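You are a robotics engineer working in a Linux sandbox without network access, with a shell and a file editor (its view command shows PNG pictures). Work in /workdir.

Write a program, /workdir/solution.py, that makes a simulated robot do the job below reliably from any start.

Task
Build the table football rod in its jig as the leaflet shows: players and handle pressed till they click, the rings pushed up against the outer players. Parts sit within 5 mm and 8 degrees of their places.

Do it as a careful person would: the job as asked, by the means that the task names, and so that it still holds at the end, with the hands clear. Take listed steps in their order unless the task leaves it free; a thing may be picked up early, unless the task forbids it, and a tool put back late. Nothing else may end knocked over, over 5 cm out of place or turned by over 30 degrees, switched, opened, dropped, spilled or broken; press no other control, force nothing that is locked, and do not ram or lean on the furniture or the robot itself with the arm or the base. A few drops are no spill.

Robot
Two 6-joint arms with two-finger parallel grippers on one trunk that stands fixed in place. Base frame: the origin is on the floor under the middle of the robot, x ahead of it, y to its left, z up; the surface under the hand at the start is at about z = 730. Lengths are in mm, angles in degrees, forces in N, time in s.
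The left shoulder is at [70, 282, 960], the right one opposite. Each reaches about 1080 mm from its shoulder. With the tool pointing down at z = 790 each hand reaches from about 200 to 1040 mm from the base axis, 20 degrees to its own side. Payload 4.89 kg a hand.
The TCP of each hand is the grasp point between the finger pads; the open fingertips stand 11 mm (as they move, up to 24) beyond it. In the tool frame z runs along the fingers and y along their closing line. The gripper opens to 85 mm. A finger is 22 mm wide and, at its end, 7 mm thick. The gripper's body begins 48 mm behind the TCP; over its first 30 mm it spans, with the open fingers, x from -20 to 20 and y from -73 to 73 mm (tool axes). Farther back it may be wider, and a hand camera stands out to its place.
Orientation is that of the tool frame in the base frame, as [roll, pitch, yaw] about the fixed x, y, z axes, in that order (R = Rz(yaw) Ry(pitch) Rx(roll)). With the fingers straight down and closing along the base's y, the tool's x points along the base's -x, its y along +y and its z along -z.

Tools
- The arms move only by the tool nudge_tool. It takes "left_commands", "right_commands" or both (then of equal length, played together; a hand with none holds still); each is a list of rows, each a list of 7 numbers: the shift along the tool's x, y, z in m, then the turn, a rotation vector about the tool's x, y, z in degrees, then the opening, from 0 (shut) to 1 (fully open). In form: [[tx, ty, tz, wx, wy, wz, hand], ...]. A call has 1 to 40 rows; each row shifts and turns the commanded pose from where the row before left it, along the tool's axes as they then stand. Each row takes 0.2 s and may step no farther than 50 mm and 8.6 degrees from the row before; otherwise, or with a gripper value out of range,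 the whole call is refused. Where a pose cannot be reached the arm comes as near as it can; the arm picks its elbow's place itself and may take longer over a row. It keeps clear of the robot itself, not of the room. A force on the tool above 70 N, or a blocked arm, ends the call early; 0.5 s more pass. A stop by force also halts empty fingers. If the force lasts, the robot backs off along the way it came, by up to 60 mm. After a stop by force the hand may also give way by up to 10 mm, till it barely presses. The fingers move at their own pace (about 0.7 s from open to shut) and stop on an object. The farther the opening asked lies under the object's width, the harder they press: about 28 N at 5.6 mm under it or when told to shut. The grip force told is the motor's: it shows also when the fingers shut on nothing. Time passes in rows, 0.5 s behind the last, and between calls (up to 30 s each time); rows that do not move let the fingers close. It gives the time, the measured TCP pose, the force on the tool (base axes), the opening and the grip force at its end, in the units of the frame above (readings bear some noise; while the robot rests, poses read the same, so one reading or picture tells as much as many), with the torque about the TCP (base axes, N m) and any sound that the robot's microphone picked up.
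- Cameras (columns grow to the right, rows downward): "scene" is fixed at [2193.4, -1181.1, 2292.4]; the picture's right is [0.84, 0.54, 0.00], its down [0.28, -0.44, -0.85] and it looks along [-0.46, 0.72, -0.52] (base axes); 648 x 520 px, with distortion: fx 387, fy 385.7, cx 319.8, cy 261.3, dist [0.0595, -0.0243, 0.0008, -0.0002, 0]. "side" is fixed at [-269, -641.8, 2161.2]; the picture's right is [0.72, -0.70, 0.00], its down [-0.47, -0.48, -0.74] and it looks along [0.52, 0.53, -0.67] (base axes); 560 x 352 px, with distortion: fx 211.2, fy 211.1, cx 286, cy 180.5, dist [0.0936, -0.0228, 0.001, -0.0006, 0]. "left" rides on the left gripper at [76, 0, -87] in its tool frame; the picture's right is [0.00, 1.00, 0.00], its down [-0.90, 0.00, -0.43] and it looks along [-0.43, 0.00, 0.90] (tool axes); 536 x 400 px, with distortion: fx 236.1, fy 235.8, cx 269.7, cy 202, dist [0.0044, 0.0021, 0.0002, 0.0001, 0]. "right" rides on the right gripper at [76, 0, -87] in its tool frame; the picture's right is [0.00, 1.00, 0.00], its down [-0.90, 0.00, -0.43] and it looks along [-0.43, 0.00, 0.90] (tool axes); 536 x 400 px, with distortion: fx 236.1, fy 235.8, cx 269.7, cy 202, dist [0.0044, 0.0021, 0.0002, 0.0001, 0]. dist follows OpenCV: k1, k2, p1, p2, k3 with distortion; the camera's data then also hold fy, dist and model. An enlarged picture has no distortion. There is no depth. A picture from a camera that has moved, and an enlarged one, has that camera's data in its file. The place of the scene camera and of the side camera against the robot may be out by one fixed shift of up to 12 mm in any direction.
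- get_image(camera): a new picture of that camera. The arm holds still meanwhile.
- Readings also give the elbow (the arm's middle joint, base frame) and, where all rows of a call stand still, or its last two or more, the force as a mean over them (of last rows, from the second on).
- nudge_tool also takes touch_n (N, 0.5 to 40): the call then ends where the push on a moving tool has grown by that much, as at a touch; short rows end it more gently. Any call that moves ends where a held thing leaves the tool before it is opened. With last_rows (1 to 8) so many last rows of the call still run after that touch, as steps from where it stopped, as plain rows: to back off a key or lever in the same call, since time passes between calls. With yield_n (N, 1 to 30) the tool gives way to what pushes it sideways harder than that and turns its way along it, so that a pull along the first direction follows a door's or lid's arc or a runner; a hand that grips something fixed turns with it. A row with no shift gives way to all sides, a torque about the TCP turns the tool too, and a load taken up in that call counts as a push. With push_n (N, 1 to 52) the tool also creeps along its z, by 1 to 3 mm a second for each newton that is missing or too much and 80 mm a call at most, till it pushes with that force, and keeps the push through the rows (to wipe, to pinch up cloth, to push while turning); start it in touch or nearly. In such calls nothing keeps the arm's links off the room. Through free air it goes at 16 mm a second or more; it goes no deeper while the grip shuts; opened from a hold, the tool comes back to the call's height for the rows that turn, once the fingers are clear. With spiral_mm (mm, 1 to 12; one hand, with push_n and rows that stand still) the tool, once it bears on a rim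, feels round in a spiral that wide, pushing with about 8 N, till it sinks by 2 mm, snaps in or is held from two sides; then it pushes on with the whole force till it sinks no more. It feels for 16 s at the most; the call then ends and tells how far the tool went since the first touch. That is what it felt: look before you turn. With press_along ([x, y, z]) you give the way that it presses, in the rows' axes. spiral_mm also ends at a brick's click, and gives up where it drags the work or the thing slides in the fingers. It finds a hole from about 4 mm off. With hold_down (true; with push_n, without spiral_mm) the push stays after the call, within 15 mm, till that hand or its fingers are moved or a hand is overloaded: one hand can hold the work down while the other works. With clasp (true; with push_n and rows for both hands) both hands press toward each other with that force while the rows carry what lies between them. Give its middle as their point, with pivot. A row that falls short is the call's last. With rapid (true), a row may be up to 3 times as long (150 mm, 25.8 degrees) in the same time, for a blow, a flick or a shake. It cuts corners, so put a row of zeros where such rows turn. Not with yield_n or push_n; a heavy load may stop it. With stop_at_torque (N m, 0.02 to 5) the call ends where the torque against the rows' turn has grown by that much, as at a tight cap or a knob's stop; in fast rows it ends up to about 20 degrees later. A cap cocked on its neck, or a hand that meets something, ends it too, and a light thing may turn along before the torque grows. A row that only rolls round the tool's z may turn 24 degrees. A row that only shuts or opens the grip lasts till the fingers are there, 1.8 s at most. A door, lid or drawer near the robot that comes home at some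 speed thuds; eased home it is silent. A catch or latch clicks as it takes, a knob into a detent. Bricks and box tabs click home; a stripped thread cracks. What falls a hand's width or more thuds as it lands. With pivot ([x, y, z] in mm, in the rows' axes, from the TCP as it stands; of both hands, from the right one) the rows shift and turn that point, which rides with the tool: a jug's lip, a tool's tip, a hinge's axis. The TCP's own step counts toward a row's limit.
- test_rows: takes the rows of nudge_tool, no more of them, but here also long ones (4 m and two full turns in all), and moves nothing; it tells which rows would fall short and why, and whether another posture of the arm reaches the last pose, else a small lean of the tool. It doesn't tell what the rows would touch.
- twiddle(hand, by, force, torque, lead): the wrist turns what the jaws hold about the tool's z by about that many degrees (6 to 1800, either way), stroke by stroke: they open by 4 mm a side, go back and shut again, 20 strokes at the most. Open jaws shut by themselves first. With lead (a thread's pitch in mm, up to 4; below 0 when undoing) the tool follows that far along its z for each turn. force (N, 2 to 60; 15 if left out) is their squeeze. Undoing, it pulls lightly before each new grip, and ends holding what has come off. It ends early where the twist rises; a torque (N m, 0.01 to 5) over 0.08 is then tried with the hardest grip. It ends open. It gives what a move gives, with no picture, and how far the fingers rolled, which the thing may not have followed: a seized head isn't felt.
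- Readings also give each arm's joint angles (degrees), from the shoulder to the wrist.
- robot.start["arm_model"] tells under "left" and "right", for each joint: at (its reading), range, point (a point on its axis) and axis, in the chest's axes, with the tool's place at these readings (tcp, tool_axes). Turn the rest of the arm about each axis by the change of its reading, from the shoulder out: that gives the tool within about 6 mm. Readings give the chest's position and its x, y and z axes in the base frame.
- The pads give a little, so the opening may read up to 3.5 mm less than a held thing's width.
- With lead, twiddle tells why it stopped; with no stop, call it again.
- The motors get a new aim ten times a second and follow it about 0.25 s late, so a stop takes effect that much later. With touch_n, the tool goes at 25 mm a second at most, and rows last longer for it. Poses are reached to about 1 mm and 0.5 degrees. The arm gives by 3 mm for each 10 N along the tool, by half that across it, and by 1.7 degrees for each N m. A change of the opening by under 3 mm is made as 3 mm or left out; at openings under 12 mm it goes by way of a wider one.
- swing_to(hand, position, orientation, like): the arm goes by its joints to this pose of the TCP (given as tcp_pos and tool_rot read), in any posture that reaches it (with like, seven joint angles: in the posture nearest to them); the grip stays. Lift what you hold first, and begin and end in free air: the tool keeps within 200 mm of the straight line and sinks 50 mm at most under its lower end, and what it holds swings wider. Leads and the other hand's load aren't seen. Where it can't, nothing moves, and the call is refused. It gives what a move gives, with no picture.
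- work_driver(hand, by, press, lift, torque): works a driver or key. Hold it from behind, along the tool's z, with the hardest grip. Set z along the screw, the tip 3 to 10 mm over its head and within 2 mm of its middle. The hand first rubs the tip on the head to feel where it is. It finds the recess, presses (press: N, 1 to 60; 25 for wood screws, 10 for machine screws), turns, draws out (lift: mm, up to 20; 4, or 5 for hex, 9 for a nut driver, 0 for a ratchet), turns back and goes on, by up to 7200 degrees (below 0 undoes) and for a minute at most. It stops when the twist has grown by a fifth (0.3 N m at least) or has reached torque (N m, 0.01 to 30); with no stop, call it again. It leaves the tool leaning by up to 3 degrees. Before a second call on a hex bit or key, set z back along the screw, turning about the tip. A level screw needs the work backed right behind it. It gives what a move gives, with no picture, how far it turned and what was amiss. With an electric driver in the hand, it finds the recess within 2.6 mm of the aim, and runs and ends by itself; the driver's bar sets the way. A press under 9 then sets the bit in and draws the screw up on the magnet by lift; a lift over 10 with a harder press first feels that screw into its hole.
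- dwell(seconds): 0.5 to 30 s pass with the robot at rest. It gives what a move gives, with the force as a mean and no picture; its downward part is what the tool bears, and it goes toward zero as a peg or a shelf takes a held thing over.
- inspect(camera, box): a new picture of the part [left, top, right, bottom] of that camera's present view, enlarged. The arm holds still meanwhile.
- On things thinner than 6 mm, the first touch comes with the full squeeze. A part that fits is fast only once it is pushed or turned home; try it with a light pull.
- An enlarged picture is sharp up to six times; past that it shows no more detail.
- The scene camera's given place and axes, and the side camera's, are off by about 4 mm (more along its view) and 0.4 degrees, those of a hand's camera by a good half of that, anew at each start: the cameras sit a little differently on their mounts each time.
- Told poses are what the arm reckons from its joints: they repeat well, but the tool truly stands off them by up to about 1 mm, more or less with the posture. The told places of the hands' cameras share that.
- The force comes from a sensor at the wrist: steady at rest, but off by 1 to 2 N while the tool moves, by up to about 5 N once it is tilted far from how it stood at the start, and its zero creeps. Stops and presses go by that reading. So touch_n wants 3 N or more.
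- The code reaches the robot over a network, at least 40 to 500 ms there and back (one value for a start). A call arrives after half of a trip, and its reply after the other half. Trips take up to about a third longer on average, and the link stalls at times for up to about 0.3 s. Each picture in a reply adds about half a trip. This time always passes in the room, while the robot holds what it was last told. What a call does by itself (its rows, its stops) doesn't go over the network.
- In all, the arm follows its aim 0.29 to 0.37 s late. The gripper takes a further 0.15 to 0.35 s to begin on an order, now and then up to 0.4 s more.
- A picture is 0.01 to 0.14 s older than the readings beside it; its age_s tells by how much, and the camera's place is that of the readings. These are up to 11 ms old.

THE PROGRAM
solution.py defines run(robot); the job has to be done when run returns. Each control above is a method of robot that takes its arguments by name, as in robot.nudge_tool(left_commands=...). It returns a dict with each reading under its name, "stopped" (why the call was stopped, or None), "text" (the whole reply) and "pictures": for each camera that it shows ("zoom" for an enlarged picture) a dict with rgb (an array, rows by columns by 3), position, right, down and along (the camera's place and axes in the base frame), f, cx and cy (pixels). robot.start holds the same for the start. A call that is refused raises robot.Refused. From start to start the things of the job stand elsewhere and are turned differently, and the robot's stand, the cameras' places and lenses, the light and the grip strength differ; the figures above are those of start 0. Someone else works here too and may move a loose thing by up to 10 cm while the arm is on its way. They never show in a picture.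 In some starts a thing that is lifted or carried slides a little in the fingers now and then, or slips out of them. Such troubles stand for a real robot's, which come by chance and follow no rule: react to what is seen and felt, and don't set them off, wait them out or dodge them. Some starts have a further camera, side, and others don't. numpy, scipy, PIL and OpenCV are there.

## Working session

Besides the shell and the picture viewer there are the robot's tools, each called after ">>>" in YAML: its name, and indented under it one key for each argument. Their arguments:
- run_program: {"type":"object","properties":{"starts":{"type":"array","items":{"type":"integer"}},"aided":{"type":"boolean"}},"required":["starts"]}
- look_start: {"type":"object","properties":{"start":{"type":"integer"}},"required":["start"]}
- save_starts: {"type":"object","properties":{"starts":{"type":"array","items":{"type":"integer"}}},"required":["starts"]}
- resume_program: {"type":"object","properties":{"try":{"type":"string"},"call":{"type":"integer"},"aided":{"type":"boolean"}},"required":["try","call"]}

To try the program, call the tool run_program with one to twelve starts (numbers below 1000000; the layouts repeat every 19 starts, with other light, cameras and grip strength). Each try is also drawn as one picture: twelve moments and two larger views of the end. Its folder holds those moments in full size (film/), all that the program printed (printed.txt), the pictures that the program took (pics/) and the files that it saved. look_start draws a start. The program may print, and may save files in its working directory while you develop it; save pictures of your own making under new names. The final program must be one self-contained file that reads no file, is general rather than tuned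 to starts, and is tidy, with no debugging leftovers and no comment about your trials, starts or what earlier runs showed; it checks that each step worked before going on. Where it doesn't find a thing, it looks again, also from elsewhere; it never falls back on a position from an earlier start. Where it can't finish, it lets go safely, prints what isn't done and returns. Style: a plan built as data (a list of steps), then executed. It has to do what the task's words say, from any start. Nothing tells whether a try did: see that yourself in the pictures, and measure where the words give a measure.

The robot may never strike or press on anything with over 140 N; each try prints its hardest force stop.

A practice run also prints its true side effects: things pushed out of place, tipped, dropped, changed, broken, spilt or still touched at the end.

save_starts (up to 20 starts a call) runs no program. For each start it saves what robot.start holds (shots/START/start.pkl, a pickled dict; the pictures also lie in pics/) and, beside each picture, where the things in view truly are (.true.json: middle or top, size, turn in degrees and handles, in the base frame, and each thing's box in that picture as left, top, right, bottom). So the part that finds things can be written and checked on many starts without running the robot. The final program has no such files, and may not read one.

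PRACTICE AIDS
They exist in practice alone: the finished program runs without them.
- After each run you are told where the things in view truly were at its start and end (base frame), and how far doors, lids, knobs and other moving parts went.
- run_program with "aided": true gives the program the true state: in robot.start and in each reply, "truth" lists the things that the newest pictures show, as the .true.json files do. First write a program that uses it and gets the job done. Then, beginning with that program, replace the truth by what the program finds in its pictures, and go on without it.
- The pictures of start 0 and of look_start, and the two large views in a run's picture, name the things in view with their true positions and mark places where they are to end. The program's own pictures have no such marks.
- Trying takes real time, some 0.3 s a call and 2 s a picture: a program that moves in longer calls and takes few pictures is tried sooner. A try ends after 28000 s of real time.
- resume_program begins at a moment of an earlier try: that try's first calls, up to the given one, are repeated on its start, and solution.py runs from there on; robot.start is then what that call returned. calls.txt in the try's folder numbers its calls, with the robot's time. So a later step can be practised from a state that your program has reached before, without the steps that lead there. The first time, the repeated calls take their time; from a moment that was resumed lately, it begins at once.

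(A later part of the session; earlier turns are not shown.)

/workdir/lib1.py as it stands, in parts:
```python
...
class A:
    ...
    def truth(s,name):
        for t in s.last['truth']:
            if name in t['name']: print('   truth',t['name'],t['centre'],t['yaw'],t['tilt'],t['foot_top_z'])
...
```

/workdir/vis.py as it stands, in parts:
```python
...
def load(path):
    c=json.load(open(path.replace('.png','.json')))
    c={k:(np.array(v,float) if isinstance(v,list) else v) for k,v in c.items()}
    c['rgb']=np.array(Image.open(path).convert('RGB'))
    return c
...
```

```bash
cd /workdir && cat src/p4_*.py src/p5_*.py
```

```text
# ------------------------------------------------------------------ the things of the job

@dataclass(eq=False)
class Kind:
    name: str
    shape: Shape
    looks: tuple = ()
    count: int = 1
    length: float = 0.0
    radius: float = 0.0       # of a part that is round about its x
    grips: tuple = ()         # x and z of the fingertips, and the width between them
    squeeze: float = 0.0      # the opening asked for while it is held


@dataclass(eq=False)
class Thing:
    kind: Kind
    pose: np.ndarray


def ring(name, colour, count, radius, length, grip, squeeze=0.0):
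    looks = [block(colour, (-length / 2, length / 2), radius)]
    return Kind(name, ring_shape(radius, length), looks, count, length, radius, (grip,), squeeze)


JIG = Kind("jig", jig_shape(), jig_looks())
LEAFLET = Kind("leaflet", leaflet_shape(), leaflet_looks())
BACK = Kind("back shell", shell_shape(False), shell_looks(False), 3, 128, grips=((-12.5, 3, 27.8), (20, 3, 33.8)))
FRONT = Kind("front shell", shell_shape(True), shell_looks(True), 3, 128,
             grips=((-12.5, 2.5, 27.8), (-34, 2.5, 20.7), (54, 2.5, 18.6)))
ROD = Kind("rod", rod_shape(), rod_looks(), 1, 600, 8, ((0, -10, 16),))
SPACER = ring("spacer", "white", 2, 15, 12, (5.5, -7, 30))
BUFFER = ring("buffer", "black", 2, 16.5, 28, (0, -8, 33), squeeze=31.5)
BEARING = ring("bearing", "blue", 1, 18, 20, (2, -9, 36))
HANDLE = Kind("handle", handle_shape(), [block("brown", (-50, 50), 16), block("brown", (-50, 50), 16, ends=False)],
              1, 100, 16, ((15, -8, 31.8),))
RINGS, SHELLS = (SPACER, BUFFER, BEARING), (BACK, FRONT)
ROD_PLACE = level((GROOVE, -COLLARS, AXIS), -90)


def covered(kind, pose, things):
    """Whether the middle of a thing lies over or under one of the things."""
    points = carry(pose, [(x, y, 0) for x in np.array([-0.3, 0, 0.3]) * kind.length for y in (-7, 0, 7)])
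    return blocked(points + (0, 0, 60), points - (0, 0, 60), things).mean() > 0.2


def nearest_pictures(pictures, pose, count):
    ends = carry(pose, [(-15, 0, 0), (0, 0, 0), (15, 0, 0)])
    return sorted((p for p in pictures if p.sees(ends).all()), key=lambda p: distance(p.pose, pose))[:count]


def recognise(kind, pictures, spot, hiders):
    """The best match, as pose and support, for a part that lies about where its colours were spotted."""
    if not pictures:
        return spot, 0.0
    guess = raised(spot, -12 * (kind in SHELLS))
    turns = (0, 90) if kind in RINGS else (0, 180) if kind.radius else (0,)
    loose = (6, 4, 2, 0, 0, 1 if kind is ROD else 10 if kind.radius else 4)
    return max((locate(pictures, kind, guess @ level((0, 0, 0), turn), loose, hiders) for turn in turns),
               key=lambda match: match[1])


def find_parts(pictures, table, within, known):
    """The loose parts that the pictures show, apart from the known things."""
    views = {height: TopView(pictures, table + height) for height in (12, 20, 28)}
    found = []
    for group in ((ROD,), SHELLS, (BEARING, BUFFER), (SPACER,), (HANDLE,)):
        spots = []
        for kind in group:
            height, yaws, least = ((28, np.arange(45, 136), 0.65) if kind is ROD else
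                                   (12, np.arange(0, 360, 5), 0.5) if kind in SHELLS else (20, np.arange(0, 180, 10), 0.22))
            if any(missing(kind, known) for kind in group):
                spots += [(score, kind, pose) for score, pose in views[height].spot(kind.looks, yaws, least, within)]
        hiders = known + found
        spots = [spot for spot in sorted(spots, key=lambda spot: -spot[0]) if not covered(*spot[1:], hiders[1:])]
        matches = []
        for score, kind, spot in spots:
            if len(matches) < sum(missing(k, known) for k in group) + 3 and not covered(kind, spot, [t for _, t in matches]):
                pose, support = recognise(kind, nearest_pictures(pictures, spot, 2), spot, hiders)
                if support > 0.35:
                    matches.append((score + support, Thing(kind, pose)))
        for _, thing in sorted(matches, key=lambda match: -match[0]):
            if missing(thing.kind, known + found) and not covered(thing.kind, thing.pose, (known + found)[1:]):
                found.append(thing)
    return found


def missing(kind, things):
    return kind.count - sum(thing.kind is kind for thing in things)


# ------------------------------------------------------------------ an arm

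class Trouble(Exception):
    """Something did not go as planned."""


class Arm:
    def __init__(self, robot, side):
        start = robot.start
        self.robot, self.side, self.outward = robot, side, 1 if side == "left" else -1
        self.base = np.add(start["arm_model"][side]["point"][0][:2], start["chest position"][:2])
        self.opening, self.clicks = 85.0, 0
        self.load = None          # what the fingers hold, in the tool's axes
        self.jig = None           # where this arm finds the jig
        self.mount = np.eye(4)
        self.read(start)
        self.camera = Picture(start["pictures"][side], self.mount, None)
        self.camera.told = inverse(self.pose) @ self.camera.told

    def read(self, reply):
        self.pose = frame(reply[self.side + "_tcp_pos"])
        self.pose[:3, :3] = Rotation.from_euler("xyz", reply[self.side + "_tool_rot"], degrees=True).as_matrix()
        self.width, self.force = reply[self.side + "_grip_width"], np.array(reply[self.side + "_wrist_force"])
        self.clicks += "snap" in reply["text"] or "click" in reply["text"]

    def held(self):
        """The load where it is now, as a list."""
        return [Thing(self.load.kind, self.pose @ self.load.pose)] if self.load else []

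    def look(self, at=None, span=0.0):
        """A picture, or an enlarged one of the `span` mm around a point."""
        if at is None:
            data = self.robot.get_image(camera=self.side)["pictures"][self.side]
        else:
            point = carry(inverse(self.pose), at)
            half = span * self.camera.focal * (1, 0.75) / np.linalg.norm(point - self.camera.pose[:3, 3])
            middle = np.clip(self.camera.project(point), half, self.camera.rgb.shape[1::-1] - half)
            box = [int(edge) for edge in (*(middle - half), *(middle + half))]
            data = self.robot.inspect(camera=self.side, box=box)["pictures"]["zoom"]
        return Picture(data, self.mount, Thing(Kind("gripper", gripper_shape(self.width)), self.pose))

    def bearing(self, pose):
        return np.degrees(np.arctan2(*(pose[:2, 3] - self.base)[::-1]))

    def heading(self, pose):
        """The tool's yaw, counted the way that the wrist can turn."""
        return self.bearing(pose) + (yaw_of(pose) - self.bearing(pose) + 180) % 360 - 180

    def reach(self, pose):
        return np.linalg.norm(pose[:2, 3] - self.base)

    def rows(self, poses, step=45.0, turn=7.5):
        """Rows through the poses in straight lines that bend only to keep away from the shoulder."""
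        rows, last = [], self.pose
        for start, goal in zip([self.pose, *poses], poses):
            swing, shift = self.heading(goal) - self.heading(start), goal[:3, 3] - start[:3, 3]
            rest = turn_of(inverse(start) @ frame(turn=(0, 0, -swing)) @ goal)
            count = int(max(np.linalg.norm(shift) / step, (abs(swing) + np.linalg.norm(rest)) / turn)) + 1
            for share in np.arange(1, count + 1) / count:
                pose = frame(turn=(0, 0, swing * share)) @ start @ frame(turn=rest * share)
                pose[:3, 3] = start[:3, 3] + shift * share
                nearest = min(self.reach(start), self.reach(goal), 330)
                pose[:2, 3] = self.base + (pose[:2, 3] - self.base) * max(1, nearest / self.reach(pose))
                rows.append(self.row(inverse(last) @ pose))
                last = pose
        return rows

    def row(self, change):
        return np.r_[change[:3, 3] / 1000, turn_of(change), self.opening / 85].tolist()

    def can_reach(self, poses):
        rows = self.rows(poses, step=300, turn=60)
        try:
            return "fall short" not in self.robot.test_rows(**{self.side + "_commands": rows})["text"]
        except self.robot.Refused:
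            return False

    def play(self, rows, **options):
        """Runs the rows and tells whether they were stopped."""
        for first in range(0, len(rows), 40):
            reply = self.robot.nudge_tool(**{self.side + "_commands": rows[first:first + 40]}, **options)
            self.read(reply)
            if self.load and self.width < self.least_width:
                name, self.load = self.load.kind.name, None
                raise Trouble(f"the {name} slipped out of the fingers")
            if reply["stopped"]:
                return True
        return False

    def go(self, *poses, within=2.0):
        """Moves through free air, then makes up for the play in the joints."""
        for _ in range(4):
            if self.play(self.rows(poses)):
                raise Trouble(f"the {self.side} arm was stopped on its way")
            poses, miss = poses[-1:], inverse(self.pose) @ poses[-1]
            if np.linalg.norm(miss[:3, 3]) < within and np.linalg.norm(turn_of(miss)) < within:
                return
        if np.linalg.norm(miss[:3, 3]) > 3:
            raise Trouble(f"the {self.side} arm falls short")

    def feel(self, pose, force, step=2.0):
        """Moves slowly toward the pose and tells whether the tool met something on the way."""
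        return self.play(self.rows([pose], step) + [self.row(np.eye(4))] * 2, touch_n=force)

    def press(self, direction, limit=42.0, most=21.0):
        """Presses on by small steps till a click or the limit, eases off again and tells whether it clicked."""
        step, clicks, before, steps = self.pose[:3, :3].T @ direction * 1.5, self.clicks, self.force, 0
        while self.clicks == clicks and (before - self.force) @ direction < limit and 1.5 * steps < most:
            self.play([self.row(frame(step))])
            steps += 1
        while (before - self.force) @ direction > 4 and steps:
            self.play([self.row(frame(-step))])
            steps -= 1
        return self.clicks > clicks

    def grip(self, opening):
        self.opening = opening
        self.play([self.row(np.eye(4))])

    def grasp(self, load, width):
        self.grip(load.kind.squeeze)
        self.least_width = load.kind.squeeze + 0.4 if load.kind.squeeze else width - 3.5
        if not self.least_width < self.width < width + 2.5:
            self.grip(width + 10)
            raise Trouble(f"the fingers missed the {load.kind.name}")
        self.load = load

    def release(self):
        self.load = None
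        self.grip(self.width + 10)
```

```bash
cd /workdir && cat src/p6_*.py
```

```text
# ------------------------------------------------------------------ the job

ALOFT, HIGH = TABLE + 104, TABLE + 310    # for carrying, and for looking over the table
LANE = 120.0                              # up to this x of the jig the hand can turn clear of the leaflet
VIEWS = ({"right": ((450, -520), (730, -520), (730, -130), (450, -130)), "left": ((730, 260), (450, 260))},
         {"right": ((420, -330), (600, -600), (760, -330), (600, -60)), "left": ((600, 400), (760, 90), (420, 90))})
JIG_VIEWS = (((10, 0, 160), 0, 0), ((0, 40, 150), 90, 0), ((0, 0, 110), 0, 35), ((0, -40, 150), -90, 0))
SEARCH = ((0, 0), (0, 0), (0, 1), (0, -1), (1, 0), (-1, 0), (0, 2), (0, -2))
SURE = 0.5                                # the support from which a match counts


def aloft(pose):
    return raised(pose, max(0, ALOFT - pose[2, 3]))


def grip_pose(grip, yaw=0, tilt=0):
    """The tool in a part's axes."""
    x, z, width = grip
    return tool_pose((x, 0, z + 11 * abs(np.sin(np.radians(tilt)))), yaw, tilt) @ frame((0, 0, -fingertip(width)))


class Job:
    def __init__(self, robot):
        self.arms = {side: Arm(robot, side) for side in ("left", "right")}
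        self.out = list(self.arms.values())    # the arms that are not parked
        self.fixed, self.built, self.loose = [], [], []
        self.surveys, self.ground, self.taken_from = 0, None, None

    # ---------------------------------------------------------- getting about

    def in_lane(self, pose):
        return frame((min(0, self.fixed[0].pose[0, 3] + LANE - pose[0, 3]), 0, 0)) @ pose if self.fixed else pose

    def route(self, start, goal):
        up, over = aloft(start), aloft(goal)
        if distance(up, over) < 50 and np.linalg.norm(turn_of(inverse(up) @ over)) < 20:
            return [up, over, goal]
        return [up, self.in_lane(up), self.in_lane(over), over, goal]

    def park(self, arm):
        if arm in self.out:
            up = aloft(arm.pose) if self.fixed else raised(arm.pose, max(0, HIGH - arm.pose[2, 3]))
            arm.go(up, self.in_lane(up), tool_pose((400, 560 * arm.outward, HIGH), 0, 15), within=8)
            self.out.remove(arm)

    def bring_out(self, arm):
        for other in self.arms.values():
            if other is not arm:
                self.park(other)
        self.out = [arm]

    def travel(self, arm, goal, within=2.0):
        self.bring_out(arm)
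        arm.go(*self.route(arm.pose, goal), within=within)

    def nearest_arms(self, *poses):
        return sorted(self.arms.values(), key=lambda arm: max(map(arm.reach, poses)) - 60 * (arm in self.out))

    # ---------------------------------------------------------- looking

    def look_over_table(self):
        pictures = {}
        for side, views in VIEWS[self.surveys % len(VIEWS)].items():
            arm = self.arms[side]
            self.park(arm)
            self.bring_out(arm)
            arm.opening = 85
            for x, y in views:
                arm.go(tool_pose((x, y, HIGH), 0, 15), within=8)
                pictures.setdefault(side, []).append(arm.look())
        self.surveys += 1
        return pictures

    def find_jig(self, pictures):
        view = TopView(pictures["left"] + pictures["right"], TABLE + 14)
        spots = view.spot(JIG.looks, np.arange(-30, 31, 2), 0.5, view.table())[:4]
        matches = [locate(pictures["right"], JIG, raised(spot, -14), (5, 5, 0, 0, 0, 1)) for _, spot in spots]
        if not matches:
            raise Trouble("the jig is not to be seen")
        return max(matches, key=lambda match: match[1])[0]

    def calibrate(self, arm, jig):
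        """Finds the jig and the camera's mount together, from views with the tool turned different ways."""
        pictures = []
        for (x, y, z), yaw, tilt in JIG_VIEWS:
            self.travel(arm, jig @ tool_pose((x, y + 100 * arm.outward, z), yaw, tilt), within=8)
            pictures.append(arm.look())
        for size in (2.5, 1, 1):
            jig, support = locate(pictures, JIG, jig, np.array([1, 1, 1, 0.05, 0.05, 0.2]) * size,
                                  loose_mount=np.array([1, 1, 1, 0.15, 0.15, 0.15]) * size)
        note("calibrate", arm.side, jig, support, arm.mount)
        if support < SURE:
            arm.mount[:] = np.eye(4)
            raise Trouble("the jig is not made out")
        arm.jig = jig
        return pictures

    def survey(self, *_):
        """Finds the loose parts, and the first time the jig and the leaflet."""
        by_side = self.look_over_table()
        pictures = by_side["left"] + by_side["right"]
        if not all(arm.jig is not None for arm in self.arms.values()):
            self.fixed = [Thing(JIG, self.find_jig(by_side))]
            for arm in self.arms.values():
                pictures += self.calibrate(arm, self.fixed[0].pose)
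                self.fixed[0].pose = arm.jig
        table = self.fixed[0].pose[2, 3]
        self.ground = TopView(pictures, table)
        within = self.ground.table()
        if missing(LEAFLET, self.fixed):
            spots = self.ground.spot(LEAFLET.looks, np.arange(-20, 21), 0.77, within)
            self.fixed += [Thing(LEAFLET, pose) for _, pose in spots[:1]]
        self.loose = find_parts(pictures, table, within, self.fixed + self.built)
        note("survey", *[item for thing in self.fixed + self.loose for item in ("\n   ", thing.kind.name, thing.pose)])

    def hiders(self, arm, but=None):
        return [thing for thing in self.fixed[:1] + self.built + arm.held() if thing is not but]

    def find_load(self, arm, picture):
        """Measures how the load sits in the fingers."""
        kind, pose = arm.load.kind, arm.pose @ arm.load.pose
        pitch = 1 if kind is ROD else 2
        tight = np.array([1.5, 0.6, 0.7, 0, 0.4 * pitch, 0.2 * pitch])
        matches = [locate([picture], kind, pose, tight * wider, self.built) for wider in (1, (4, 1, 6, 0, 6, 1))]
        pose, support = matches[1] if matches[1][1] > matches[0][1] + 0.08 else matches[0]
        note("load", kind.name, inverse(arm.pose @ arm.load.pose) @ pose, matches[0][1], matches[1][1])
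        if support > 0.35:
            arm.load.pose = inverse(arm.pose) @ pose

    # ---------------------------------------------------------- taking and leaving

    def clear_grasps(self, thing, place, obstacles):
        """The ways to take a thing that touch nothing else, the plainest first: the tool's pose, the hold, the width."""
        kind = thing.kind
        ends = sorted((0, 180), key=lambda end: -(thing.pose @ level((0, 0, 0), end))[:3, 0] @ place[:3, 0])
        leans = (12, 0, -12) if kind is ROD else (0, 15, -15) if kind.radius else (0,)
        body = carry(thing.pose, kind.shape.edges[:, :3])
        if blocked(body + (0, 0, 6), body + (0, 0, 90), [t for t in obstacles if t.kind is not JIG]).any():
            return
        for tilt, lean, grip, end, flip in product((0, 15, -12, 30), leans, kind.grips, ends if kind in RINGS else (0,),
                                                   (0, 180) if kind in (BACK, FRONT, ROD) else (0,)):
            hold = grip_pose(grip, flip, tilt)
            tool, points = thing.pose @ level((0, 0, 0), end) @ frame(turn=(lean, 0, 0)) @ hold, hand_points(grip[2] + 10)
            down, up, back = (carry(pose, points) for pose in (tool, aloft(tool), self.in_lane(aloft(tool))))
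            if not blocked(down, up, obstacles).any() and not blocked(up, back, obstacles).any():
                yield tool, inverse(hold), grip[2]

    def plan_grasp(self, thing, place):
        """The arm, tool pose, hold and width with which the thing can be brought to its place, or None."""
        others = [other for other in self.fixed + self.built + self.loose if other is not thing]
        target = self.fixed[0].pose @ place
        for tool, hold, width in islice(self.clear_grasps(thing, target, others), 12):
            goals = [target @ frame((x, 0, 0)) @ inverse(hold) for x in ((0,) if thing.kind.length > 100 else (70, 0))]
            for arm in self.nearest_arms(tool, *goals):
                if max(map(arm.reach, [tool, *goals])) < 1000 and \
                        arm.can_reach([*self.route(arm.pose, tool), *self.route(tool, goals[0]), *goals[1:]]):
                    return arm, tool, hold, width
        return None

    def take(self, thing, place):
        """Picks a thing up after a look from above and a close one. Gives the arm, or None if it isn't there."""
        kind, pictures = thing.kind, []
        for height, loose in ((80, (5, 5, 2, 0, 0, 5)), (32, (2, 2, 1.5, 0, 0, 2)), (0, None)):
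            plan = self.plan_grasp(thing, place)
            if not plan:
                raise Trouble(f"the {kind.name} lies where no hand can take it")
            arm, tool, hold, width = plan
            arm.opening = width + 10
            self.travel(arm, raised(tool, height or 32)) if height or distance(arm.pose, raised(tool, 32)) > 8 else None
            if height:
                picture = arm.look(thing.pose[:3, 3], 100 if kind.length > 50 else 50)
                loose = np.array(loose) * (1, 1, 1, 0, 0, 0.15 if kind is ROD else 1)
                pose, support = locate([picture], kind, thing.pose, loose, self.hiders(arm))
                note("look", kind.name, inverse(thing.pose) @ pose, support)
                if support < SURE:
                    return None
                thing.pose = pose
        arm.go(raised(tool, 30), within=1)
        if arm.feel(tool, 6, step=5) and distance(arm.pose, tool) > 3:
            raise Trouble(f"the fingers met something above the {kind.name}")
        arm.grasp(Thing(kind, inverse(arm.pose) @ tool @ hold), width)
        arm.load.pose = frame((arm.load.pose[0, 3] - hold[0, 3], 0, arm.load.pose[2, 3] - hold[2, 3])) @ hold
        self.loose.remove(thing)
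        self.taken_from = arm.pose @ arm.load.pose
        note("grasp", arm.side, arm.pose, arm.width, "at", thing.pose)
        return arm

    def fetch(self, kind, place):
        """Picks up the leftmost loose part of a kind, looking over the table again where it isn't found."""
        for _ in range(4):
            things = sorted((thing for thing in self.loose if thing.kind is kind), key=lambda thing: -thing.pose[1, 3])
            arm = things and self.take(things[0], place)
            if arm:
                return arm
            self.survey()
        raise Trouble(f"no {kind.name} is to be found")

    def put_down(self, arm, pose):
        kind, tool = arm.load.kind, pose @ inverse(arm.load.pose)
        self.travel(arm, raised(tool, 20))
        arm.feel(raised(tool, -4), 4)
        self.loose.append(arm.held()[0])
        arm.release()

    def confirm(self, arm, kind, pose, loose):
        """Lifts the open hand and finds the part that it has left."""
        arm.go(raised(arm.pose, 45))
        found, support = locate([arm.look()], kind, pose, loose, self.hiders(arm))
        note("confirm", kind.name, inverse(pose) @ found, support)
        if support < 0.4:
            raise Trouble(f"the {kind.name} is not where it was left")
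        return Thing(kind, found)

    def built_at(self, kinds, place):
        pose = self.fixed[0].pose @ place
        return min((thing for thing in self.built if thing.kind in kinds), key=lambda thing: distance(thing.pose, pose))

    # ---------------------------------------------------------- the steps

    def clear_way(self, kind, place):
        """Moves aside the front shells that could not be taken from under the part once it lies in its place."""
        jig = self.fixed[0].pose
        for thing in [thing for thing in self.loose if thing.kind is FRONT]:
            obstacles = [Thing(kind, jig @ place), *(t for t in self.fixed + self.built + self.loose if t is not thing)]
            if any(self.clear_grasps(thing, jig, obstacles)):
                continue
            shifts = sorted(product(range(-240, 241, 30), repeat=2), key=np.linalg.norm)
            for pose in (frame((*shift, 0)) @ thing.pose for shift in shifts):
                points = carry(pose, np.c_[patch((-85, 85), (-45, 45), (12, 8)), np.zeros(96)])
                own = blocked(points + (0, 0, 30), points, [thing])
                if (self.ground.at("green", points[~own]) > 0.5).mean() > 0.93 and pose[0, 3] < jig[0, 3] + LANE \
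                        and not blocked(points + (0, 0, 60), points, obstacles).any() \
                        and self.plan_grasp(thing, inverse(jig) @ pose):
                    arm = self.take(thing, inverse(jig) @ pose)
                    if not arm:
                        raise Trouble("a front shell is not where it was")
                    self.put_down(arm, pose)
                    break

    def lay(self, kind, place):
        """Lowers a shell or the rod into its place, trying a little to each side till it sinks in."""
        arm = self.fetch(kind, place)
        for dx, dy in SEARCH:
            target = arm.jig @ place
            aside = -np.copysign(42, place[1, 3]) * (kind is FRONT)
            self.travel(arm, target @ frame((0, aside, 24)) @ inverse(arm.load.pose))
            picture = arm.look()
            self.find_load(arm, picture)
            if kind is FRONT:
                back = self.built_at([BACK], place)
                found, support = locate([picture], BACK, raised(target, PEDESTAL - AXIS), (1, 0.8, 0.3, 0, 0, 0.5),
                                        self.hiders(arm, but=back))
                found = raised(found, AXIS - PEDESTAL)
            else:
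                found, support = locate([picture], JIG, arm.jig, (0.5, 0.5, 0.3, 0, 0, 0.05), self.hiders(arm)[1:])
                found = found @ place
            note("target", inverse(target) @ found, support)
            target = found if support > 0.4 else target
            tool = target @ frame((dy, dx, 0) if kind is ROD else (dx, dy, 0)) @ inverse(arm.load.pose)
            arm.go(raised(tool, 24), raised(tool, 14), within=0.4)
            arm.feel(raised(tool, -3), 4)
            note("seat", inverse(tool) @ arm.pose, arm.force)
            if arm.pose[2, 3] - tool[2, 3] < 2:
                break
        else:
            raise Trouble(f"the {kind.name} does not sink into its place")
        arm.release()
        thing = self.confirm(arm, kind, target, (1.5, 1.5, 0.7, 0, 0, 0.15 if kind is ROD else 1))
        miss = inverse(target) @ thing.pose
        if np.linalg.norm(miss[:3, 3]) > 3 or np.linalg.norm(turn_of(miss)) > 2.5:
            self.loose.append(thing)
            raise Trouble(f"the {kind.name} lies askew")
        self.built.append(thing)

    def press(self, kind, place):
        """Presses a front shell down with the shut fingers till it clicks."""
        arm = self.nearest_arms(self.fixed[0].pose @ place)[0]
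        tool = arm.jig @ place @ grip_pose((13, 14, 0))
        self.travel(arm, raised(tool, 20))
        arm.grip(0)
        if not arm.feel(raised(tool, -4), 4, step=3):
            raise Trouble(f"the {kind.name} is not there to be pressed")
        height = arm.pose[2, 3] - tool[2, 3]
        clicked = height < 2.5 and arm.press(-arm.jig[:3, 2])
        note("press", height, clicked, arm.pose[2, 3] - tool[2, 3])
        arm.go(raised(tool, 20))
        if not clicked:
            raise Trouble(f"the {kind.name} did not click")

    def thread(self, kind, place):
        """Slips a ring or the handle over the rod's end and slides it up to what is there."""
        arm = self.fetch(kind, place)
        rod = self.built_at([ROD], ROD_PLACE)
        to_end = level((0, 0, 0), yaw_of(place) - yaw_of(ROD_PLACE)) @ frame((ROD.length / 2, 0, 0))
        end = arm.jig @ ROD_PLACE @ to_end

        def tool(depth):
            return end @ frame((kind.length / 2 - depth, 1.2 * dy, 1.2 * dz)) @ inverse(arm.load.pose)

        dy = dz = 0
        self.travel(arm, tool(-12))
        for dy, dz in SEARCH:
            picture = arm.look(end[:3, 3] + 10 * end[:3, 0], 42)
            self.find_load(arm, picture)
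            found, support = locate([picture], ROD, arm.jig @ ROD_PLACE, (2, 0.8, 0.2, 0, 0, 0), self.hiders(arm, but=rod))
            note("rod", inverse(arm.jig @ ROD_PLACE) @ found, support)
            end = found @ to_end
            arm.go(tool(-4), within=0.4)
            before = arm.force
            touched = arm.feel(tool(6), 6, step=1.5)
            push = (arm.force - before) @ end[:3, 0]
            note("enter", dy, dz, touched, inverse(tool(0)) @ arm.pose, arm.force - before)
            if not touched and push < 2:
                break
            arm.go(tool(-12))
        else:
            raise Trouble(f"the {kind.name} does not go onto the rod")
        depth = kind.length / 2 - (inverse(end) @ arm.jig @ place)[0, 3]
        touched = arm.feel(tool(depth + 2), 6, step=4)
        note("slide", touched, inverse(tool(depth)) @ arm.pose, arm.force - before)
        pose = arm.held()[0].pose
        arm.release()
        self.built.append(self.confirm(arm, kind, pose, (3, 0.8, 0.8, 0, 0, 0.5)))

    def gap(self, arm, thing, place):
        """How far a part on the rod stands out beyond its place, measured from the outer player or the rod's end."""
        self.travel(arm, raised(thing.pose @ grip_pose(thing.kind.grips[0]), 45))
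        picture = arm.look()
        thing.pose, support = locate([picture], thing.kind, thing.pose, (3, 0.8, 0.5, 0, 0, 0.5), self.hiders(arm, but=thing))
        if support < 0.35:
            raise Trouble(f"the {thing.kind.name} is not made out")
        nominal = level((0, np.copysign(NESTS[0], place[1, 3]), AXIS))
        player = self.built_at([FRONT], nominal)
        found, sure = locate([picture], FRONT, arm.jig @ nominal, (1, 1, 0.3, 0, 0, 0.5), self.hiders(arm, but=player))
        jig = frame(found[:3, 3] - (arm.jig @ nominal)[:3, 3]) @ arm.jig if sure > SURE else arm.jig
        note("gap", thing.kind.name, inverse(jig @ place) @ thing.pose, support, sure)
        return (inverse(jig @ place) @ thing.pose)[0, 3]

    def push_up(self, kind, place):
        """Pushes the outermost ring till the rings lie against the player, or the handle till it clicks."""
        thing, grip = self.built_at([kind], place), kind.grips[0]
        arm = self.nearest_arms(thing.pose)[0]
        arm.opening = grip[2] + 10
        gap = self.gap(arm, thing, place)
        if gap < 1.5 and kind is not HANDLE:
            return
        tool = thing.pose @ grip_pose(grip)
        arm.go(raised(tool, 30), within=1)
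        arm.feel(tool, 6, step=5)
        arm.grasp(Thing(kind, inverse(arm.pose) @ thing.pose), grip[2])
        inward = -(arm.jig @ place)[:3, 0]
        arm.feel(frame(inward * (gap + 3)) @ arm.pose, 5)
        clicked = kind is HANDLE and arm.press(inward)
        thing.pose = arm.held()[0].pose
        arm.release()
        if kind is HANDLE and not clicked:
            raise Trouble("the handle did not click")
        if self.gap(arm, thing, place) > (4 if kind is HANDLE else 2):
            raise Trouble(f"the {kind.name} is not yet home")

    def recover(self):
        """Puts back what is held and lifts the hands."""
        for arm in self.arms.values():
            if arm.load:
                self.put_down(arm, self.taken_from)
            arm.go(aloft(arm.pose), within=8)
```

```bash
cd /workdir && cat src/p7_*.py src/dbg.py dev.py; ls
```

```text
# ------------------------------------------------------------------ the plan

@dataclass
class Step:
    text: str
    action: object
    kind: Kind = None
    place: np.ndarray = None    # in the jig's axes


def on_rod(y):
    """The place of a ring or the handle; its x points away from the middle."""
    return level((GROOVE, y, AXIS), np.copysign(90, y))


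NESTS = (190, 0, -190)
PLAYERS = tuple(zip(("left", "middle", "right"), NESTS))
PLAN = [
    Step("find the jig and the parts", Job.survey),
    *(Step(f"lay the {name} back shell", Job.lay, BACK, level((0, y, PEDESTAL))) for name, y in PLAYERS),
    Step("make room for the rod", Job.clear_way, ROD, ROD_PLACE),
    Step("lay the rod", Job.lay, ROD, ROD_PLACE),
    *(Step(f"{verb} the {name} front shell", action, FRONT, level((0, y, AXIS)))
      for name, y in PLAYERS for verb, action in (("lay", Job.lay), ("press", Job.press))),
    Step("thread the left spacer", Job.thread, SPACER, on_rod(213)),
    Step("thread the left buffer", Job.thread, BUFFER, on_rod(233)),
    Step("thread the right spacer", Job.thread, SPACER, on_rod(-213)),
    Step("thread the right buffer", Job.thread, BUFFER, on_rod(-233)),
    Step("thread the bearing", Job.thread, BEARING, on_rod(-257)),
    Step("put the handle on", Job.thread, HANDLE, on_rod(-335)),
    Step("press the handle home", Job.push_up, HANDLE, on_rod(-335)),
    Step("push the right rings up", Job.push_up, BEARING, on_rod(-257)),
    Step("push the left rings up", Job.push_up, BUFFER, on_rod(233)),
]
ATTEMPTS = 4


def carry_out(job, step, troubles):
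    """Does one step, recovering and trying again where something goes wrong."""
    for attempt in range(ATTEMPTS):
        try:
            if attempt:
                job.recover()
            note("STEP", step.text)
            step.action(job, step.kind, step.place)
            return True
        except troubles as trouble:
            print(f"Trouble in '{step.text}': {trouble}")
    return False


def run(robot):
    job, troubles, steps = Job(robot), (Trouble, robot.Refused), list(PLAN)
    while steps and carry_out(job, steps[0], troubles):
        steps.pop(0)
    try:
        job.recover()
        for arm in job.arms.values():
            job.park(arm)
    except troubles as trouble:
        print(f"Trouble in clearing the hands: {trouble}")
    print("Not done: " + "; ".join(step.text for step in steps) if steps else "The rod is built.")


def note(*items):
    def show(v):
        if isinstance(v, np.ndarray) and v.shape == (4, 4):
            return "(%.1f %.1f %.1f | %.1f %.1f %.1f)" % (*v[:3, 3], *turn_of(v))
        if isinstance(v, np.ndarray):
            return "[" + " ".join("%.1f" % x for x in v) + "]"
        return "%.2f" % v if isinstance(v, (float, np.floating)) else str(v)
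    print(*map(show, items))
import glob,json,os,re,time,sys
import vis
for f in sorted(glob.glob('/workdir/src/p[0-4]_*.py')): exec(compile(open(f).read(),f,'exec'))
np.set_printoptions(suppress=True,precision=2,linewidth=200)
MOUNT=np.eye(4); MOUNT[:3,:3]=Rotation.from_matrix(np.array([[0,1,0],[-.9028,0,-.4301],[-.4301,0,.9028]]).T).as_matrix(); MOUNT[:3,3]=[75.5,0,-87.1]
def getpic(path,mount=None,opening=85):
    p=Picture(vis.load(path),np.eye(4) if mount is None else mount,None); p.gripper=Thing(Kind("g",gripper_shape(opening)),p.told@inverse(MOUNT)); p.path=path
    return p
def survey(n):
    fs=sorted(f for f in glob.glob(f'runs/018_start{n}/pics/0*.png') if not f.split('/')[-1].startswith('000'))
    M={'left':np.eye(4),'right':np.eye(4)}
    P=[getpic(f,M['left' if 'left' in f else 'right']) for f in fs]
    return [P[i] for i in (0,1,2,3,8,9)],P[4:8],P[10:14],json.load(open(f'runs/018_start{n}/truth.json'))
def draw(p,bodies,scale=1.5,gamma=.7):
    im=cv2.resize((255*(p.rgb/255.)**gamma).astype(np.uint8),None,fx=scale,fy=scale,interpolation=cv2.INTER_CUBIC)
    for k,t in enumerate(bodies):
        a,b=p.visible_edges(t,bodies[:k]+bodies[k+1:])
        for u,v in zip(p.project(a*.8+b*.2),p.project(a*.2+b*.8)):
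            f=lambda q: tuple(int(round(c*16)) for c in ((q+.5)*scale-.5))
            cv2.line(im,f(u),f(v),(0,255,255),1,cv2.LINE_AA,4)
    return im
def six(T): return np.r_[T[:3,3],turn_of(T)]
build.sh
cal.pkl
coldev.py
core.py
dev.py
dimfit.py
fitjig.py
fitparts.py
fitparts2.py
fitshell.py
jigpar.pkl
lay.py
lib0.py
lib1.py
mapdev.py
mont.py
pics
runs
shots
solution.py
src
stage1.py
start0
t1.py
t2.py
t3.py
t4.py
t5.py
t6.py
v
vis.py
```

```bash
cd /workdir && cat dimfit.py vis.py mont.py; cat runs/019_start1/printed.txt | head -120
```

```text
from core import *
import vis, glob
def getpic(path,err=np.eye(4),opening=85):
    d=vis.load(path); p=Picture(d,err)
    mount=np.eye(4); mount[:3,:3]=Rotation.from_matrix(np.array([[0,1,0],[-.9028,0,-.4301],[-.4301,0,.9028]]).T).as_matrix(); mount[:3,3]=[75.5,0,-87.1]
    p.blind=[(gripper_shape(opening),p.told@inverse(mount))]
    return p
def draw(p,bodies,scale=2,found=None):
    im=cv2.resize((255*(p.rgb/255.)**.7).astype(np.uint8),None,fx=scale,fy=scale,interpolation=cv2.INTER_CUBIC)
    for k,(s,T) in enumerate(bodies):
        a,b,_=p.visible_edges(s,T,bodies[:k]+bodies[k+1:])
        for u,v in zip(p.project(carry(T,a*.85+b*.15)),p.project(carry(T,a*.15+b*.85))):
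            f=lambda q: tuple(int(round(c*16)) for c in ((q+.5)*scale-.5))
            cv2.line(im,f(u),f(v),(0,255,255),1,cv2.LINE_AA,4)
    return im
def dimfit(pics,build,par,free,reaches=(3,2,1.2,.8,.6),sig=None,soft=.15):
    """build(par)->(shape,pose,camerr); par: dict; free: names"""
    par=dict(par); par0=dict(par)
    for reach in reaches:
        s,T,E=build(par); obs=[]
        for p in pics:
            p.pose=p.told@E
            a,b,idx=p.visible_edges(s,T,[])
            if len(idx)==0: continue
            obs.append((p,idx,*p.search_edges(carry(T,a),carry(T,b),reach)))
        n0=len(s.edges)
        def res(par):
            s,T,E=build(par); out=[]
            assert len(s.edges)==n0
            for p,idx,found,nrm,w in obs:
                cam=p.told@E
                a,b,_=s.outline(carry(inverse(T),cam[:3,3]))
                out.append(dot((p.project(carry(T,a[idx]),cam)+p.project(carry(T,b[idx]),cam))/2-found,nrm))
            return np.concatenate(out)
        w=np.concatenate([o[4] for o in obs]); r0=res(par)
        Jm=np.stack([(res({**par,k:par[k]+1e-4})-r0)/1e-4 for k in free],1)
        x=np.zeros(len(free)); pr=np.array([1/(sig or {}).get(k,3.)**2 for k in free]); d0=np.array([par[k]-par0[k] for k in free])
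        for it in range(15):
            r=r0+Jm@x; c=max(soft,reach*.4*.8**it); ww=w/(1+(r/c)**2)/.3**2
            H=Jm.T@(Jm*ww[:,None])+np.diag(pr); x=np.linalg.solve(H,-Jm.T@(ww*r0)-pr*d0)
        for k,v in zip(free,x): par[k]+=v
    sd=np.sqrt(np.diag(np.linalg.inv(H)))
    print('n',len(r),'median |r|',np.median(np.abs(r)).round(3),' '.join(f'{k}={par[k]:.2f}({e:.2f})' for k,e in zip(free,sd)))
    i=0;o=[]
    for ob in obs: n=len(ob[1]); o.append(np.median(np.abs(r[i:i+n])).round(2)); i+=n
    print('  per view',[float(v) for v in o])
    for p in pics: p.pose=p.told@build(par)[2]
    return par
def cam(p): return frame([p['c0'],p['c1'],p['c2']],[p['c3'],p['c4'],p['c5']])
def pos(p): return frame([p['x'],p['y'],p['z']],[p.get('rx',0),p.get('ry',0),p['rz']])
import numpy as np, json, cv2
from PIL import Image
def load(path):
    c=json.load(open(path.replace('.png','.json')))
    c={k:(np.array(v,float) if isinstance(v,list) else v) for k,v in c.items()}
    c['rgb']=np.array(Image.open(path).convert('RGB'))
    return c
def proj(c,P):
    d=np.asarray(P,float)-c['position']
    z=d@c['along']; x=d@c['right']/z; y=d@c['down']/z
    if 'dist' in c:
        k1,k2,p1,p2,k3=c['dist']; r2=x*x+y*y; k=1+k1*r2+k2*r2*r2+k3*r2**3
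        x,y=x*k+2*p1*x*y+p2*(r2+2*x*x), y*k+p1*(r2+2*y*y)+2*p2*x*y
    return np.stack([c['cx']+c['f']*x,c['cy']+c.get('fy',c['f'])*y],-1)
def ortho(c,o,a,b,ar,br,res,grid=10):
    """plane through o with axes a (image right), b (image up)"""
    A=np.arange(ar[0],ar[1],res); Bv=np.arange(br[1],br[0],-res)
    P=np.array(o,float)+A[None,:,None]*np.array(a,float)+Bv[:,None,None]*np.array(b,float)
    uv=proj(c,P).astype(np.float32)
    im=cv2.remap(c['rgb'],uv[...,0],uv[...,1],cv2.INTER_CUBIC)
    im=(255*(im/255.)**0.7).astype(np.uint8)
    if grid:
        ov=im.copy()
        for x in np.arange(np.ceil(ar[0]/grid)*grid,ar[1],grid):
            u=int(round((x-ar[0])/res)); cv2.line(ov,(u,0),(u,im.shape[0]),(0,255,255),1); 
        for y in np.arange(np.ceil(br[0]/grid)*grid,br[1],grid):
            v=int(round((br[1]-y)/res)); cv2.line(ov,(0,v),(im.shape[1],v),(0,255,255),1)
        im=cv2.addWeighted(im,.75,ov,.25,0)
        for x in np.arange(np.ceil(ar[0]/grid)*grid,ar[1],grid):
            u=int(round((x-ar[0])/res)); cv2.putText(im,str(int(x)),(u+1,10),0,.33,(255,255,0),1)
        for y in np.arange(np.ceil(br[0]/grid)*grid,br[1],grid):
            v=int(round((br[1]-y)/res)); cv2.putText(im,str(int(y)),(0,v-1),0,.33,(255,255,0),1)
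    return im
def save(p,ims,cols=1):
    h=max(i.shape[0] for i in ims); w=max(i.shape[1] for i in ims)
    W=np.zeros((h*((len(ims)+cols-1)//cols),w*cols,3),np.uint8)
    for k,i in enumerate(ims):
        if i.ndim==2: i=np.stack([i]*3,-1)
        W[k//cols*h:k//cols*h+i.shape[0],k%cols*w:k%cols*w+i.shape[1]]=i
    Image.fromarray(W).save(p)
import sys
from PIL import Image
out,cols,rotf=sys.argv[1],int(sys.argv[2]),int(sys.argv[3]); fs=sys.argv[4:]
ims=[Image.open(f).convert('RGB') for f in fs]
w=max(i.width for i in ims);h=max(i.height for i in ims)
W=Image.new('RGB',(w*cols,h*((len(ims)+cols-1)//cols)))
for k,i in enumerate(ims): W.paste(i.rotate(180) if rotf else i,(k%cols*w,k//cols*h))
W.save(out)
STEP find the jig and the parts
calibrate left (453.2 -40.9 730.1 | 0.0 0.1 -0.1) 0.71 (-2.6 1.2 3.8 | -0.1 0.1 -0.0)
calibrate right (455.1 -40.7 730.3 | 0.0 0.1 -0.2) 0.82 (2.2 -0.2 3.0 | -0.4 -0.0 -0.1)
survey 
    jig (455.1 -40.7 730.3 | 0.0 0.1 -0.2) 
    leaflet (674.0 -181.5 730.3 | 0.0 0.0 -2.0) 
    rod (632.5 -80.9 757.4 | -0.0 -0.0 -90.1) 
    back shell (343.5 -220.9 729.8 | 0.0 0.0 85.3) 
    front shell (322.5 -465.1 730.4 | 0.0 0.0 101.0) 
    front shell (306.7 -75.6 729.5 | 0.0 0.0 88.9) 
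    front shell (322.9 132.1 727.3 | 0.0 0.0 101.0) 
    back shell (558.0 -427.6 730.1 | -0.0 -0.0 -167.2) 
    back shell (393.5 316.7 731.1 | 0.0 0.0 -28.7) 
    buffer (572.6 -74.9 751.2 | 0.0 0.0 90.0) 
    buffer (572.2 -139.9 751.6 | 0.0 0.0 89.7) 
    bearing (571.3 4.0 752.6 | 0.0 0.0 85.9) 
    spacer (569.2 73.0 751.1 | 0.0 0.0 88.9) 
    spacer (571.4 146.9 750.4 | 0.0 0.0 94.1) 
    handle (571.2 -256.7 748.2 | -0.0 -0.0 -90.1)
STEP lay the left back shell
look back shell (-0.8 0.3 -1.6 | 0.0 0.0 0.7) 0.72
look back shell (1.2 0.2 -1.2 | 0.0 0.0 0.0) 0.74
grasp left (382.9 323.2 754.9 | -43.4 -174.6 0.3) 27.90 at (394.1 317.0 728.3 | 0.0 0.0 -28.0)
load back shell (-0.4 -1.0 -0.1 | 0.0 -0.3 0.1) 0.80 0.73
target (0.4 0.1 -0.1 | 0.0 0.0 0.0) 0.67
seat (-0.2 0.2 -1.6 | -0.1 0.1 -0.1) [0.2 -0.2 0.5]
confirm back shell (0.3 -0.1 0.2 | -0.0 0.0 1.0) 0.53
STEP lay the middle back shell
look back shell (-0.7 -0.4 0.6 | 0.0 0.0 0.1) 0.89
look back shell (1.3 0.3 -1.0 | 0.0 0.0 0.0) 0.86
grasp right (345.3 -199.9 755.9 | 122.1 -132.1 -0.6) 33.90 at (343.7 -220.3 729.5 | 0.0 0.0 85.5)
load back shell (-0.5 0.1 -0.5 | -0.0 -0.1 0.1) 0.80 0.75
target (-0.4 0.2 -0.1 | 0.0 0.0 0.0) 0.77
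seat (0.1 -0.0 -2.6 | -0.1 0.1 -0.1) [-0.4 -0.3 0.1]
load back shell (0.1 -0.0 -0.3 | -0.0 -0.0 0.0) 0.83 0.79
target (-0.4 0.1 -0.2 | 0.0 0.0 0.0) 0.77
seat (0.1 -0.0 -2.7 | -0.2 -0.2 0.4) [0.0 -0.2 0.2]
load back shell (0.0 0.3 0.0 | 0.0 -0.1 -0.1) 0.82 0.81
target (-0.5 0.3 0.0 | 0.0 0.0 0.0) 0.79
seat (0.0 0.1 -1.8 | 0.1 0.0 0.1) [0.4 0.2 0.0]
confirm back shell (-0.3 0.8 0.1 | 0.0 0.0 -0.2) 0.67
STEP lay the right back shell
look back shell (0.5 -0.2 -0.9 | 0.0 0.0 -0.2) 0.95
look back shell (-0.1 -0.0 0.2 | 0.0 0.0 0.1) 0.95
grasp right (569.6 -424.9 755.7 | 178.9 19.7 -0.5) 28.50 at (557.6 -427.5 729.3 | -0.0 -0.0 -167.3)
load back shell (0.6 0.3 -0.6 | 0.0 0.2 -0.6) 0.80 0.80
target (-0.1 -0.0 -0.0 | 0.0 0.0 -0.0) 0.71
seat (-0.3 0.0 -2.1 | 0.0 -0.3 -0.2) [-0.8 -0.1 -0.5]
load back shell (0.1 -0.3 0.0 | -0.0 0.3 -0.1) 0.82 0.82
target (-0.0 -0.1 -0.0 | 0.0 0.0 -0.0) 0.75
seat (-0.1 0.6 -2.1 | -0.2 0.1 0.2) [0.0 -0.2 0.5]
load back shell (-0.1 -0.2 -0.2 | 0.0 0.2 -0.2) 0.82 0.82
target (-0.1 -0.1 0.0 | 0.0 0.0 -0.0) 0.73
seat (0.2 0.1 -3.2 | -0.3 -0.6 -0.2) [-0.3 0.3 0.0]
load back shell (0.1 -0.2 0.1 | -0.0 -0.4 0.1) 0.88 0.88
target (-0.0 -0.1 -0.0 | 0.0 0.0 -0.0) 0.73
seat (-0.5 0.1 -2.3 | -0.2 0.0 0.2) [0.2 -0.2 0.5]
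load back shell (-0.6 -0.1 -0.0 | 0.0 -0.1 0.0) 0.88 0.88
target (-0.5 -0.4 0.0 | 0.0 0.0 -0.0) 0.78
seat (-0.6 0.1 1.1 | 0.2 -0.1 0.2) [-0.1 -0.5 0.8]
confirm back shell (1.2 0.5 0.1 | -0.0 0.0 -0.0) 0.71
STEP make room for the rod
STEP lay the rod
look rod (0.4 -0.7 0.8 | 0.0 0.0 -0.0) 0.99
look rod (0.0 -0.0 0.0 | 0.0 0.0 -0.0) 0.98
grasp right (628.9 -81.1 772.2 | 121.1 120.7 12.6) 15.60 at (631.7 -81.3 758.2 | -0.0 -0.0 -90.2)
load rod (-0.3 -0.2 -0.2 | 0.0 -0.1 -0.0) 0.89 0.96
target (-0.2 -0.0 0.1 | -0.0 0.0 -0.0) 0.84
seat (-0.4 -0.0 0.1 | 0.1 -0.0 -0.3) [0.0 -0.6 -1.8]
confirm rod (1.0 -0.1 -0.2 | -0.0 0.0 0.2) 0.94
STEP lay the left front shell
look front shell (0.7 -1.1 1.4 | 0.0 0.0 0.1) 0.90
look front shell (-0.4 -0.2 0.4 | 0.0 0.0 0.1) 0.89
grasp left (326.2 120.2 755.7 | -138.8 114.6 -0.2) 27.90 at (324.1 132.6 729.2 | 0.0 0.0 101.2)
load front shell (0.2 -0.4 -0.4 | 0.0 0.3 0.0) 0.67 0.68
target (0.3 0.5 0.1 | 0.0 0.0 -0.2) 0.78
seat (0.2 0.3 -2.8 | 0.0 0.1 -0.3) [0.3 0.1 0.9]
load front shell (0.5 -0.2 -0.5 | -0.0 0.1 -0.1) 0.67 0.63
target (0.1 0.2 0.1 | 0.0 0.0 -0.2) 0.85
seat (-0.2 -0.3 -2.5 | 0.0 0.1 -0.1) [0.4 -0.3 1.1]
load front shell (-0.2 -0.1 -0.1 | 0.0 -0.3 0.1) 0.64 0.66
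target (0.1 -0.1 0.1 | 0.0 0.0 -0.0) 0.87
seat (-0.4 0.1 -2.1 | 0.1 0.1 0.0) [0.4 -0.2 0.7]
load front shell (0.1 0.1 -0.1 | 0.0 -0.0 -0.0) 0.63 0.60
target (0.3 0.6 0.1 | 0.0 0.0 -0.3) 0.87
seat (0.3 -0.3 -3.9 | 0.2 0.3 -0.3) [0.3 -0.2 0.8]
load front shell (0.1 -0.1 0.1 | -0.0 -0.2 0.0) 0.70 0.63
target (0.3 0.6 0.1 | 0.0 0.0 -0.3) 0.77
seat (-0.3 -0.7 -1.8 | 0.1 0.1 -0.0) [0.4 -0.3 0.9]
confirm front shell (1.0 -0.7 0.3 | 0.0 0.0 -0.1) 0.62
STEP press the left front shell
press 2.13 True -0.57
STEP lay the middle front shell
look front shell (0.3 -0.1 0.3 | 0.0 0.0 0.0) 0.94
look front shell (0.2 0.1 0.2 | 0.0 0.0 0.0) 0.95
grasp right (306.2 -87.9 757.3 | 125.9 -128.3 -0.3) 27.90 at (306.8 -75.1 730.0 | 0.0 0.0 88.9)
load front shell (0.3 0.2 -0.8 | 0.0 -0.4 0.1) 0.80 0.69
target (1.9 1.3 0.1 | 0.0 0.0 -0.5) 0.76
seat (-0.2 -0.1 -3.0 | -0.1 0.3 -0.1) [0.0 -0.3 0.4]
load front shell (0.2 0.1 -0.1 | 0.0 -0.3 0.1) 0.80 0.75
target (2.1 1.6 0.1 | 0.0 0.0 -0.7) 0.82
seat (0.2 0.6 -5.9 | 0.0 0.0 -0.3) [0.2 -0.5 0.7]
load front shell (0.1 -0.1 -0.1 | 0.0 -0.1 0.0) 0.84 0.82
target (2.2 1.4 0.1 | 0.0 0.0 -0.6) 0.85
seat (-0.3 0.7 -5.6 | -0.1 -0.1 -0.3) [0.0 -0.3 1.4]
load front shell (-0.2 -0.0 -0.3 | -0.0 0.0 -0.0) 0.81 0.71
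target (2.2 1.4 0.1 | 0.0 0.0 -0.7) 0.83
seat (-0.2 0.8 -2.2 | -0.2 -0.0 0.1) [0.3 -0.3 0.6]
load front shell (0.2 0.3 -0.1 | -0.0 -0.1 0.0) 0.82 0.68
target (2.2 1.6 0.1 | 0.0 0.0 -0.7) 0.78
seat (-0.1 0.1 -4.1 | 0.2 -0.3 0.0) [-0.7 -0.5 0.1]
load front shell (-0.2 -0.3 0.1 | 0.0 0.0 -0.0) 0.79 0.82
target (2.1 1.6 0.1 | 0.0 0.0 -0.6) 0.79
seat (0.5 0.0 -4.7 | -0.3 -0.4 0.1) [0.2 -0.6 1.0]
load front shell (0.1 0.1 0.2 | -0.0 0.0 0.0) 0.79 0.79
target (2.4 1.4 0.1 | 0.0 0.0 -0.6) 0.78
seat (0.0 -0.2 -5.6 | -0.2 -0.1 0.2) [-0.3 -0.2 0.9]
load front shell (-0.0 -0.2 0.1 | -0.0 0.0 -0.1) 0.80 0.71
target (2.5 1.3 0.1 | 0.0 0.0 -0.7) 0.78
seat (-0.3 1.1 -3.5 | 0.3 0.0 0.2) [-0.5 -0.7 -0.5]
```

```bash
cd /workdir && ls runs/013_start1 runs/013_start1/pics | head -50; python3 -c "
import json
t=json.load(open('runs/019_start1/truth.json'))
print(type(t), t.keys() if isinstance(t,dict) else len(t))
print(json.dumps(t)[:3500])"
```

```text
runs/013_start1:
calls.txt
film
film.png
pics
printed.txt
solution.py

runs/013_start1/pics:
000_left.json
000_left.png
000_right.json
000_right.png
000_scene.json
000_scene.png
000_side.json
000_side.png
006_zoom.json
006_zoom.png
010_right.json
010_right.png
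015_zoom.json
015_zoom.png
020_right.json
020_right.png
025_zoom.json
025_zoom.png
029_right.json
029_right.png
034_zoom.json
034_zoom.png
039_right.json
039_right.png
044_zoom.json
044_zoom.png
048_right.json
048_right.png
053_zoom.json
053_zoom.png
058_right.json
058_right.png
063_zoom.json
063_zoom.png
068_right.json
068_right.png
073_zoom.json
073_zoom.png
078_zoom.json
078_zoom.png
083_zoom.jsonTraceback (most recent call last):
  File "<string>", line 3, in <module>
    t=json.load(open('runs/019_start1/truth.json'))
                ~~~~^^^^^^^^^^^^^^^^^^^^^^^^^^^^^^
FileNotFoundError: [Errno 2] No such file or directory: 'runs/019_start1/truth.json'
```

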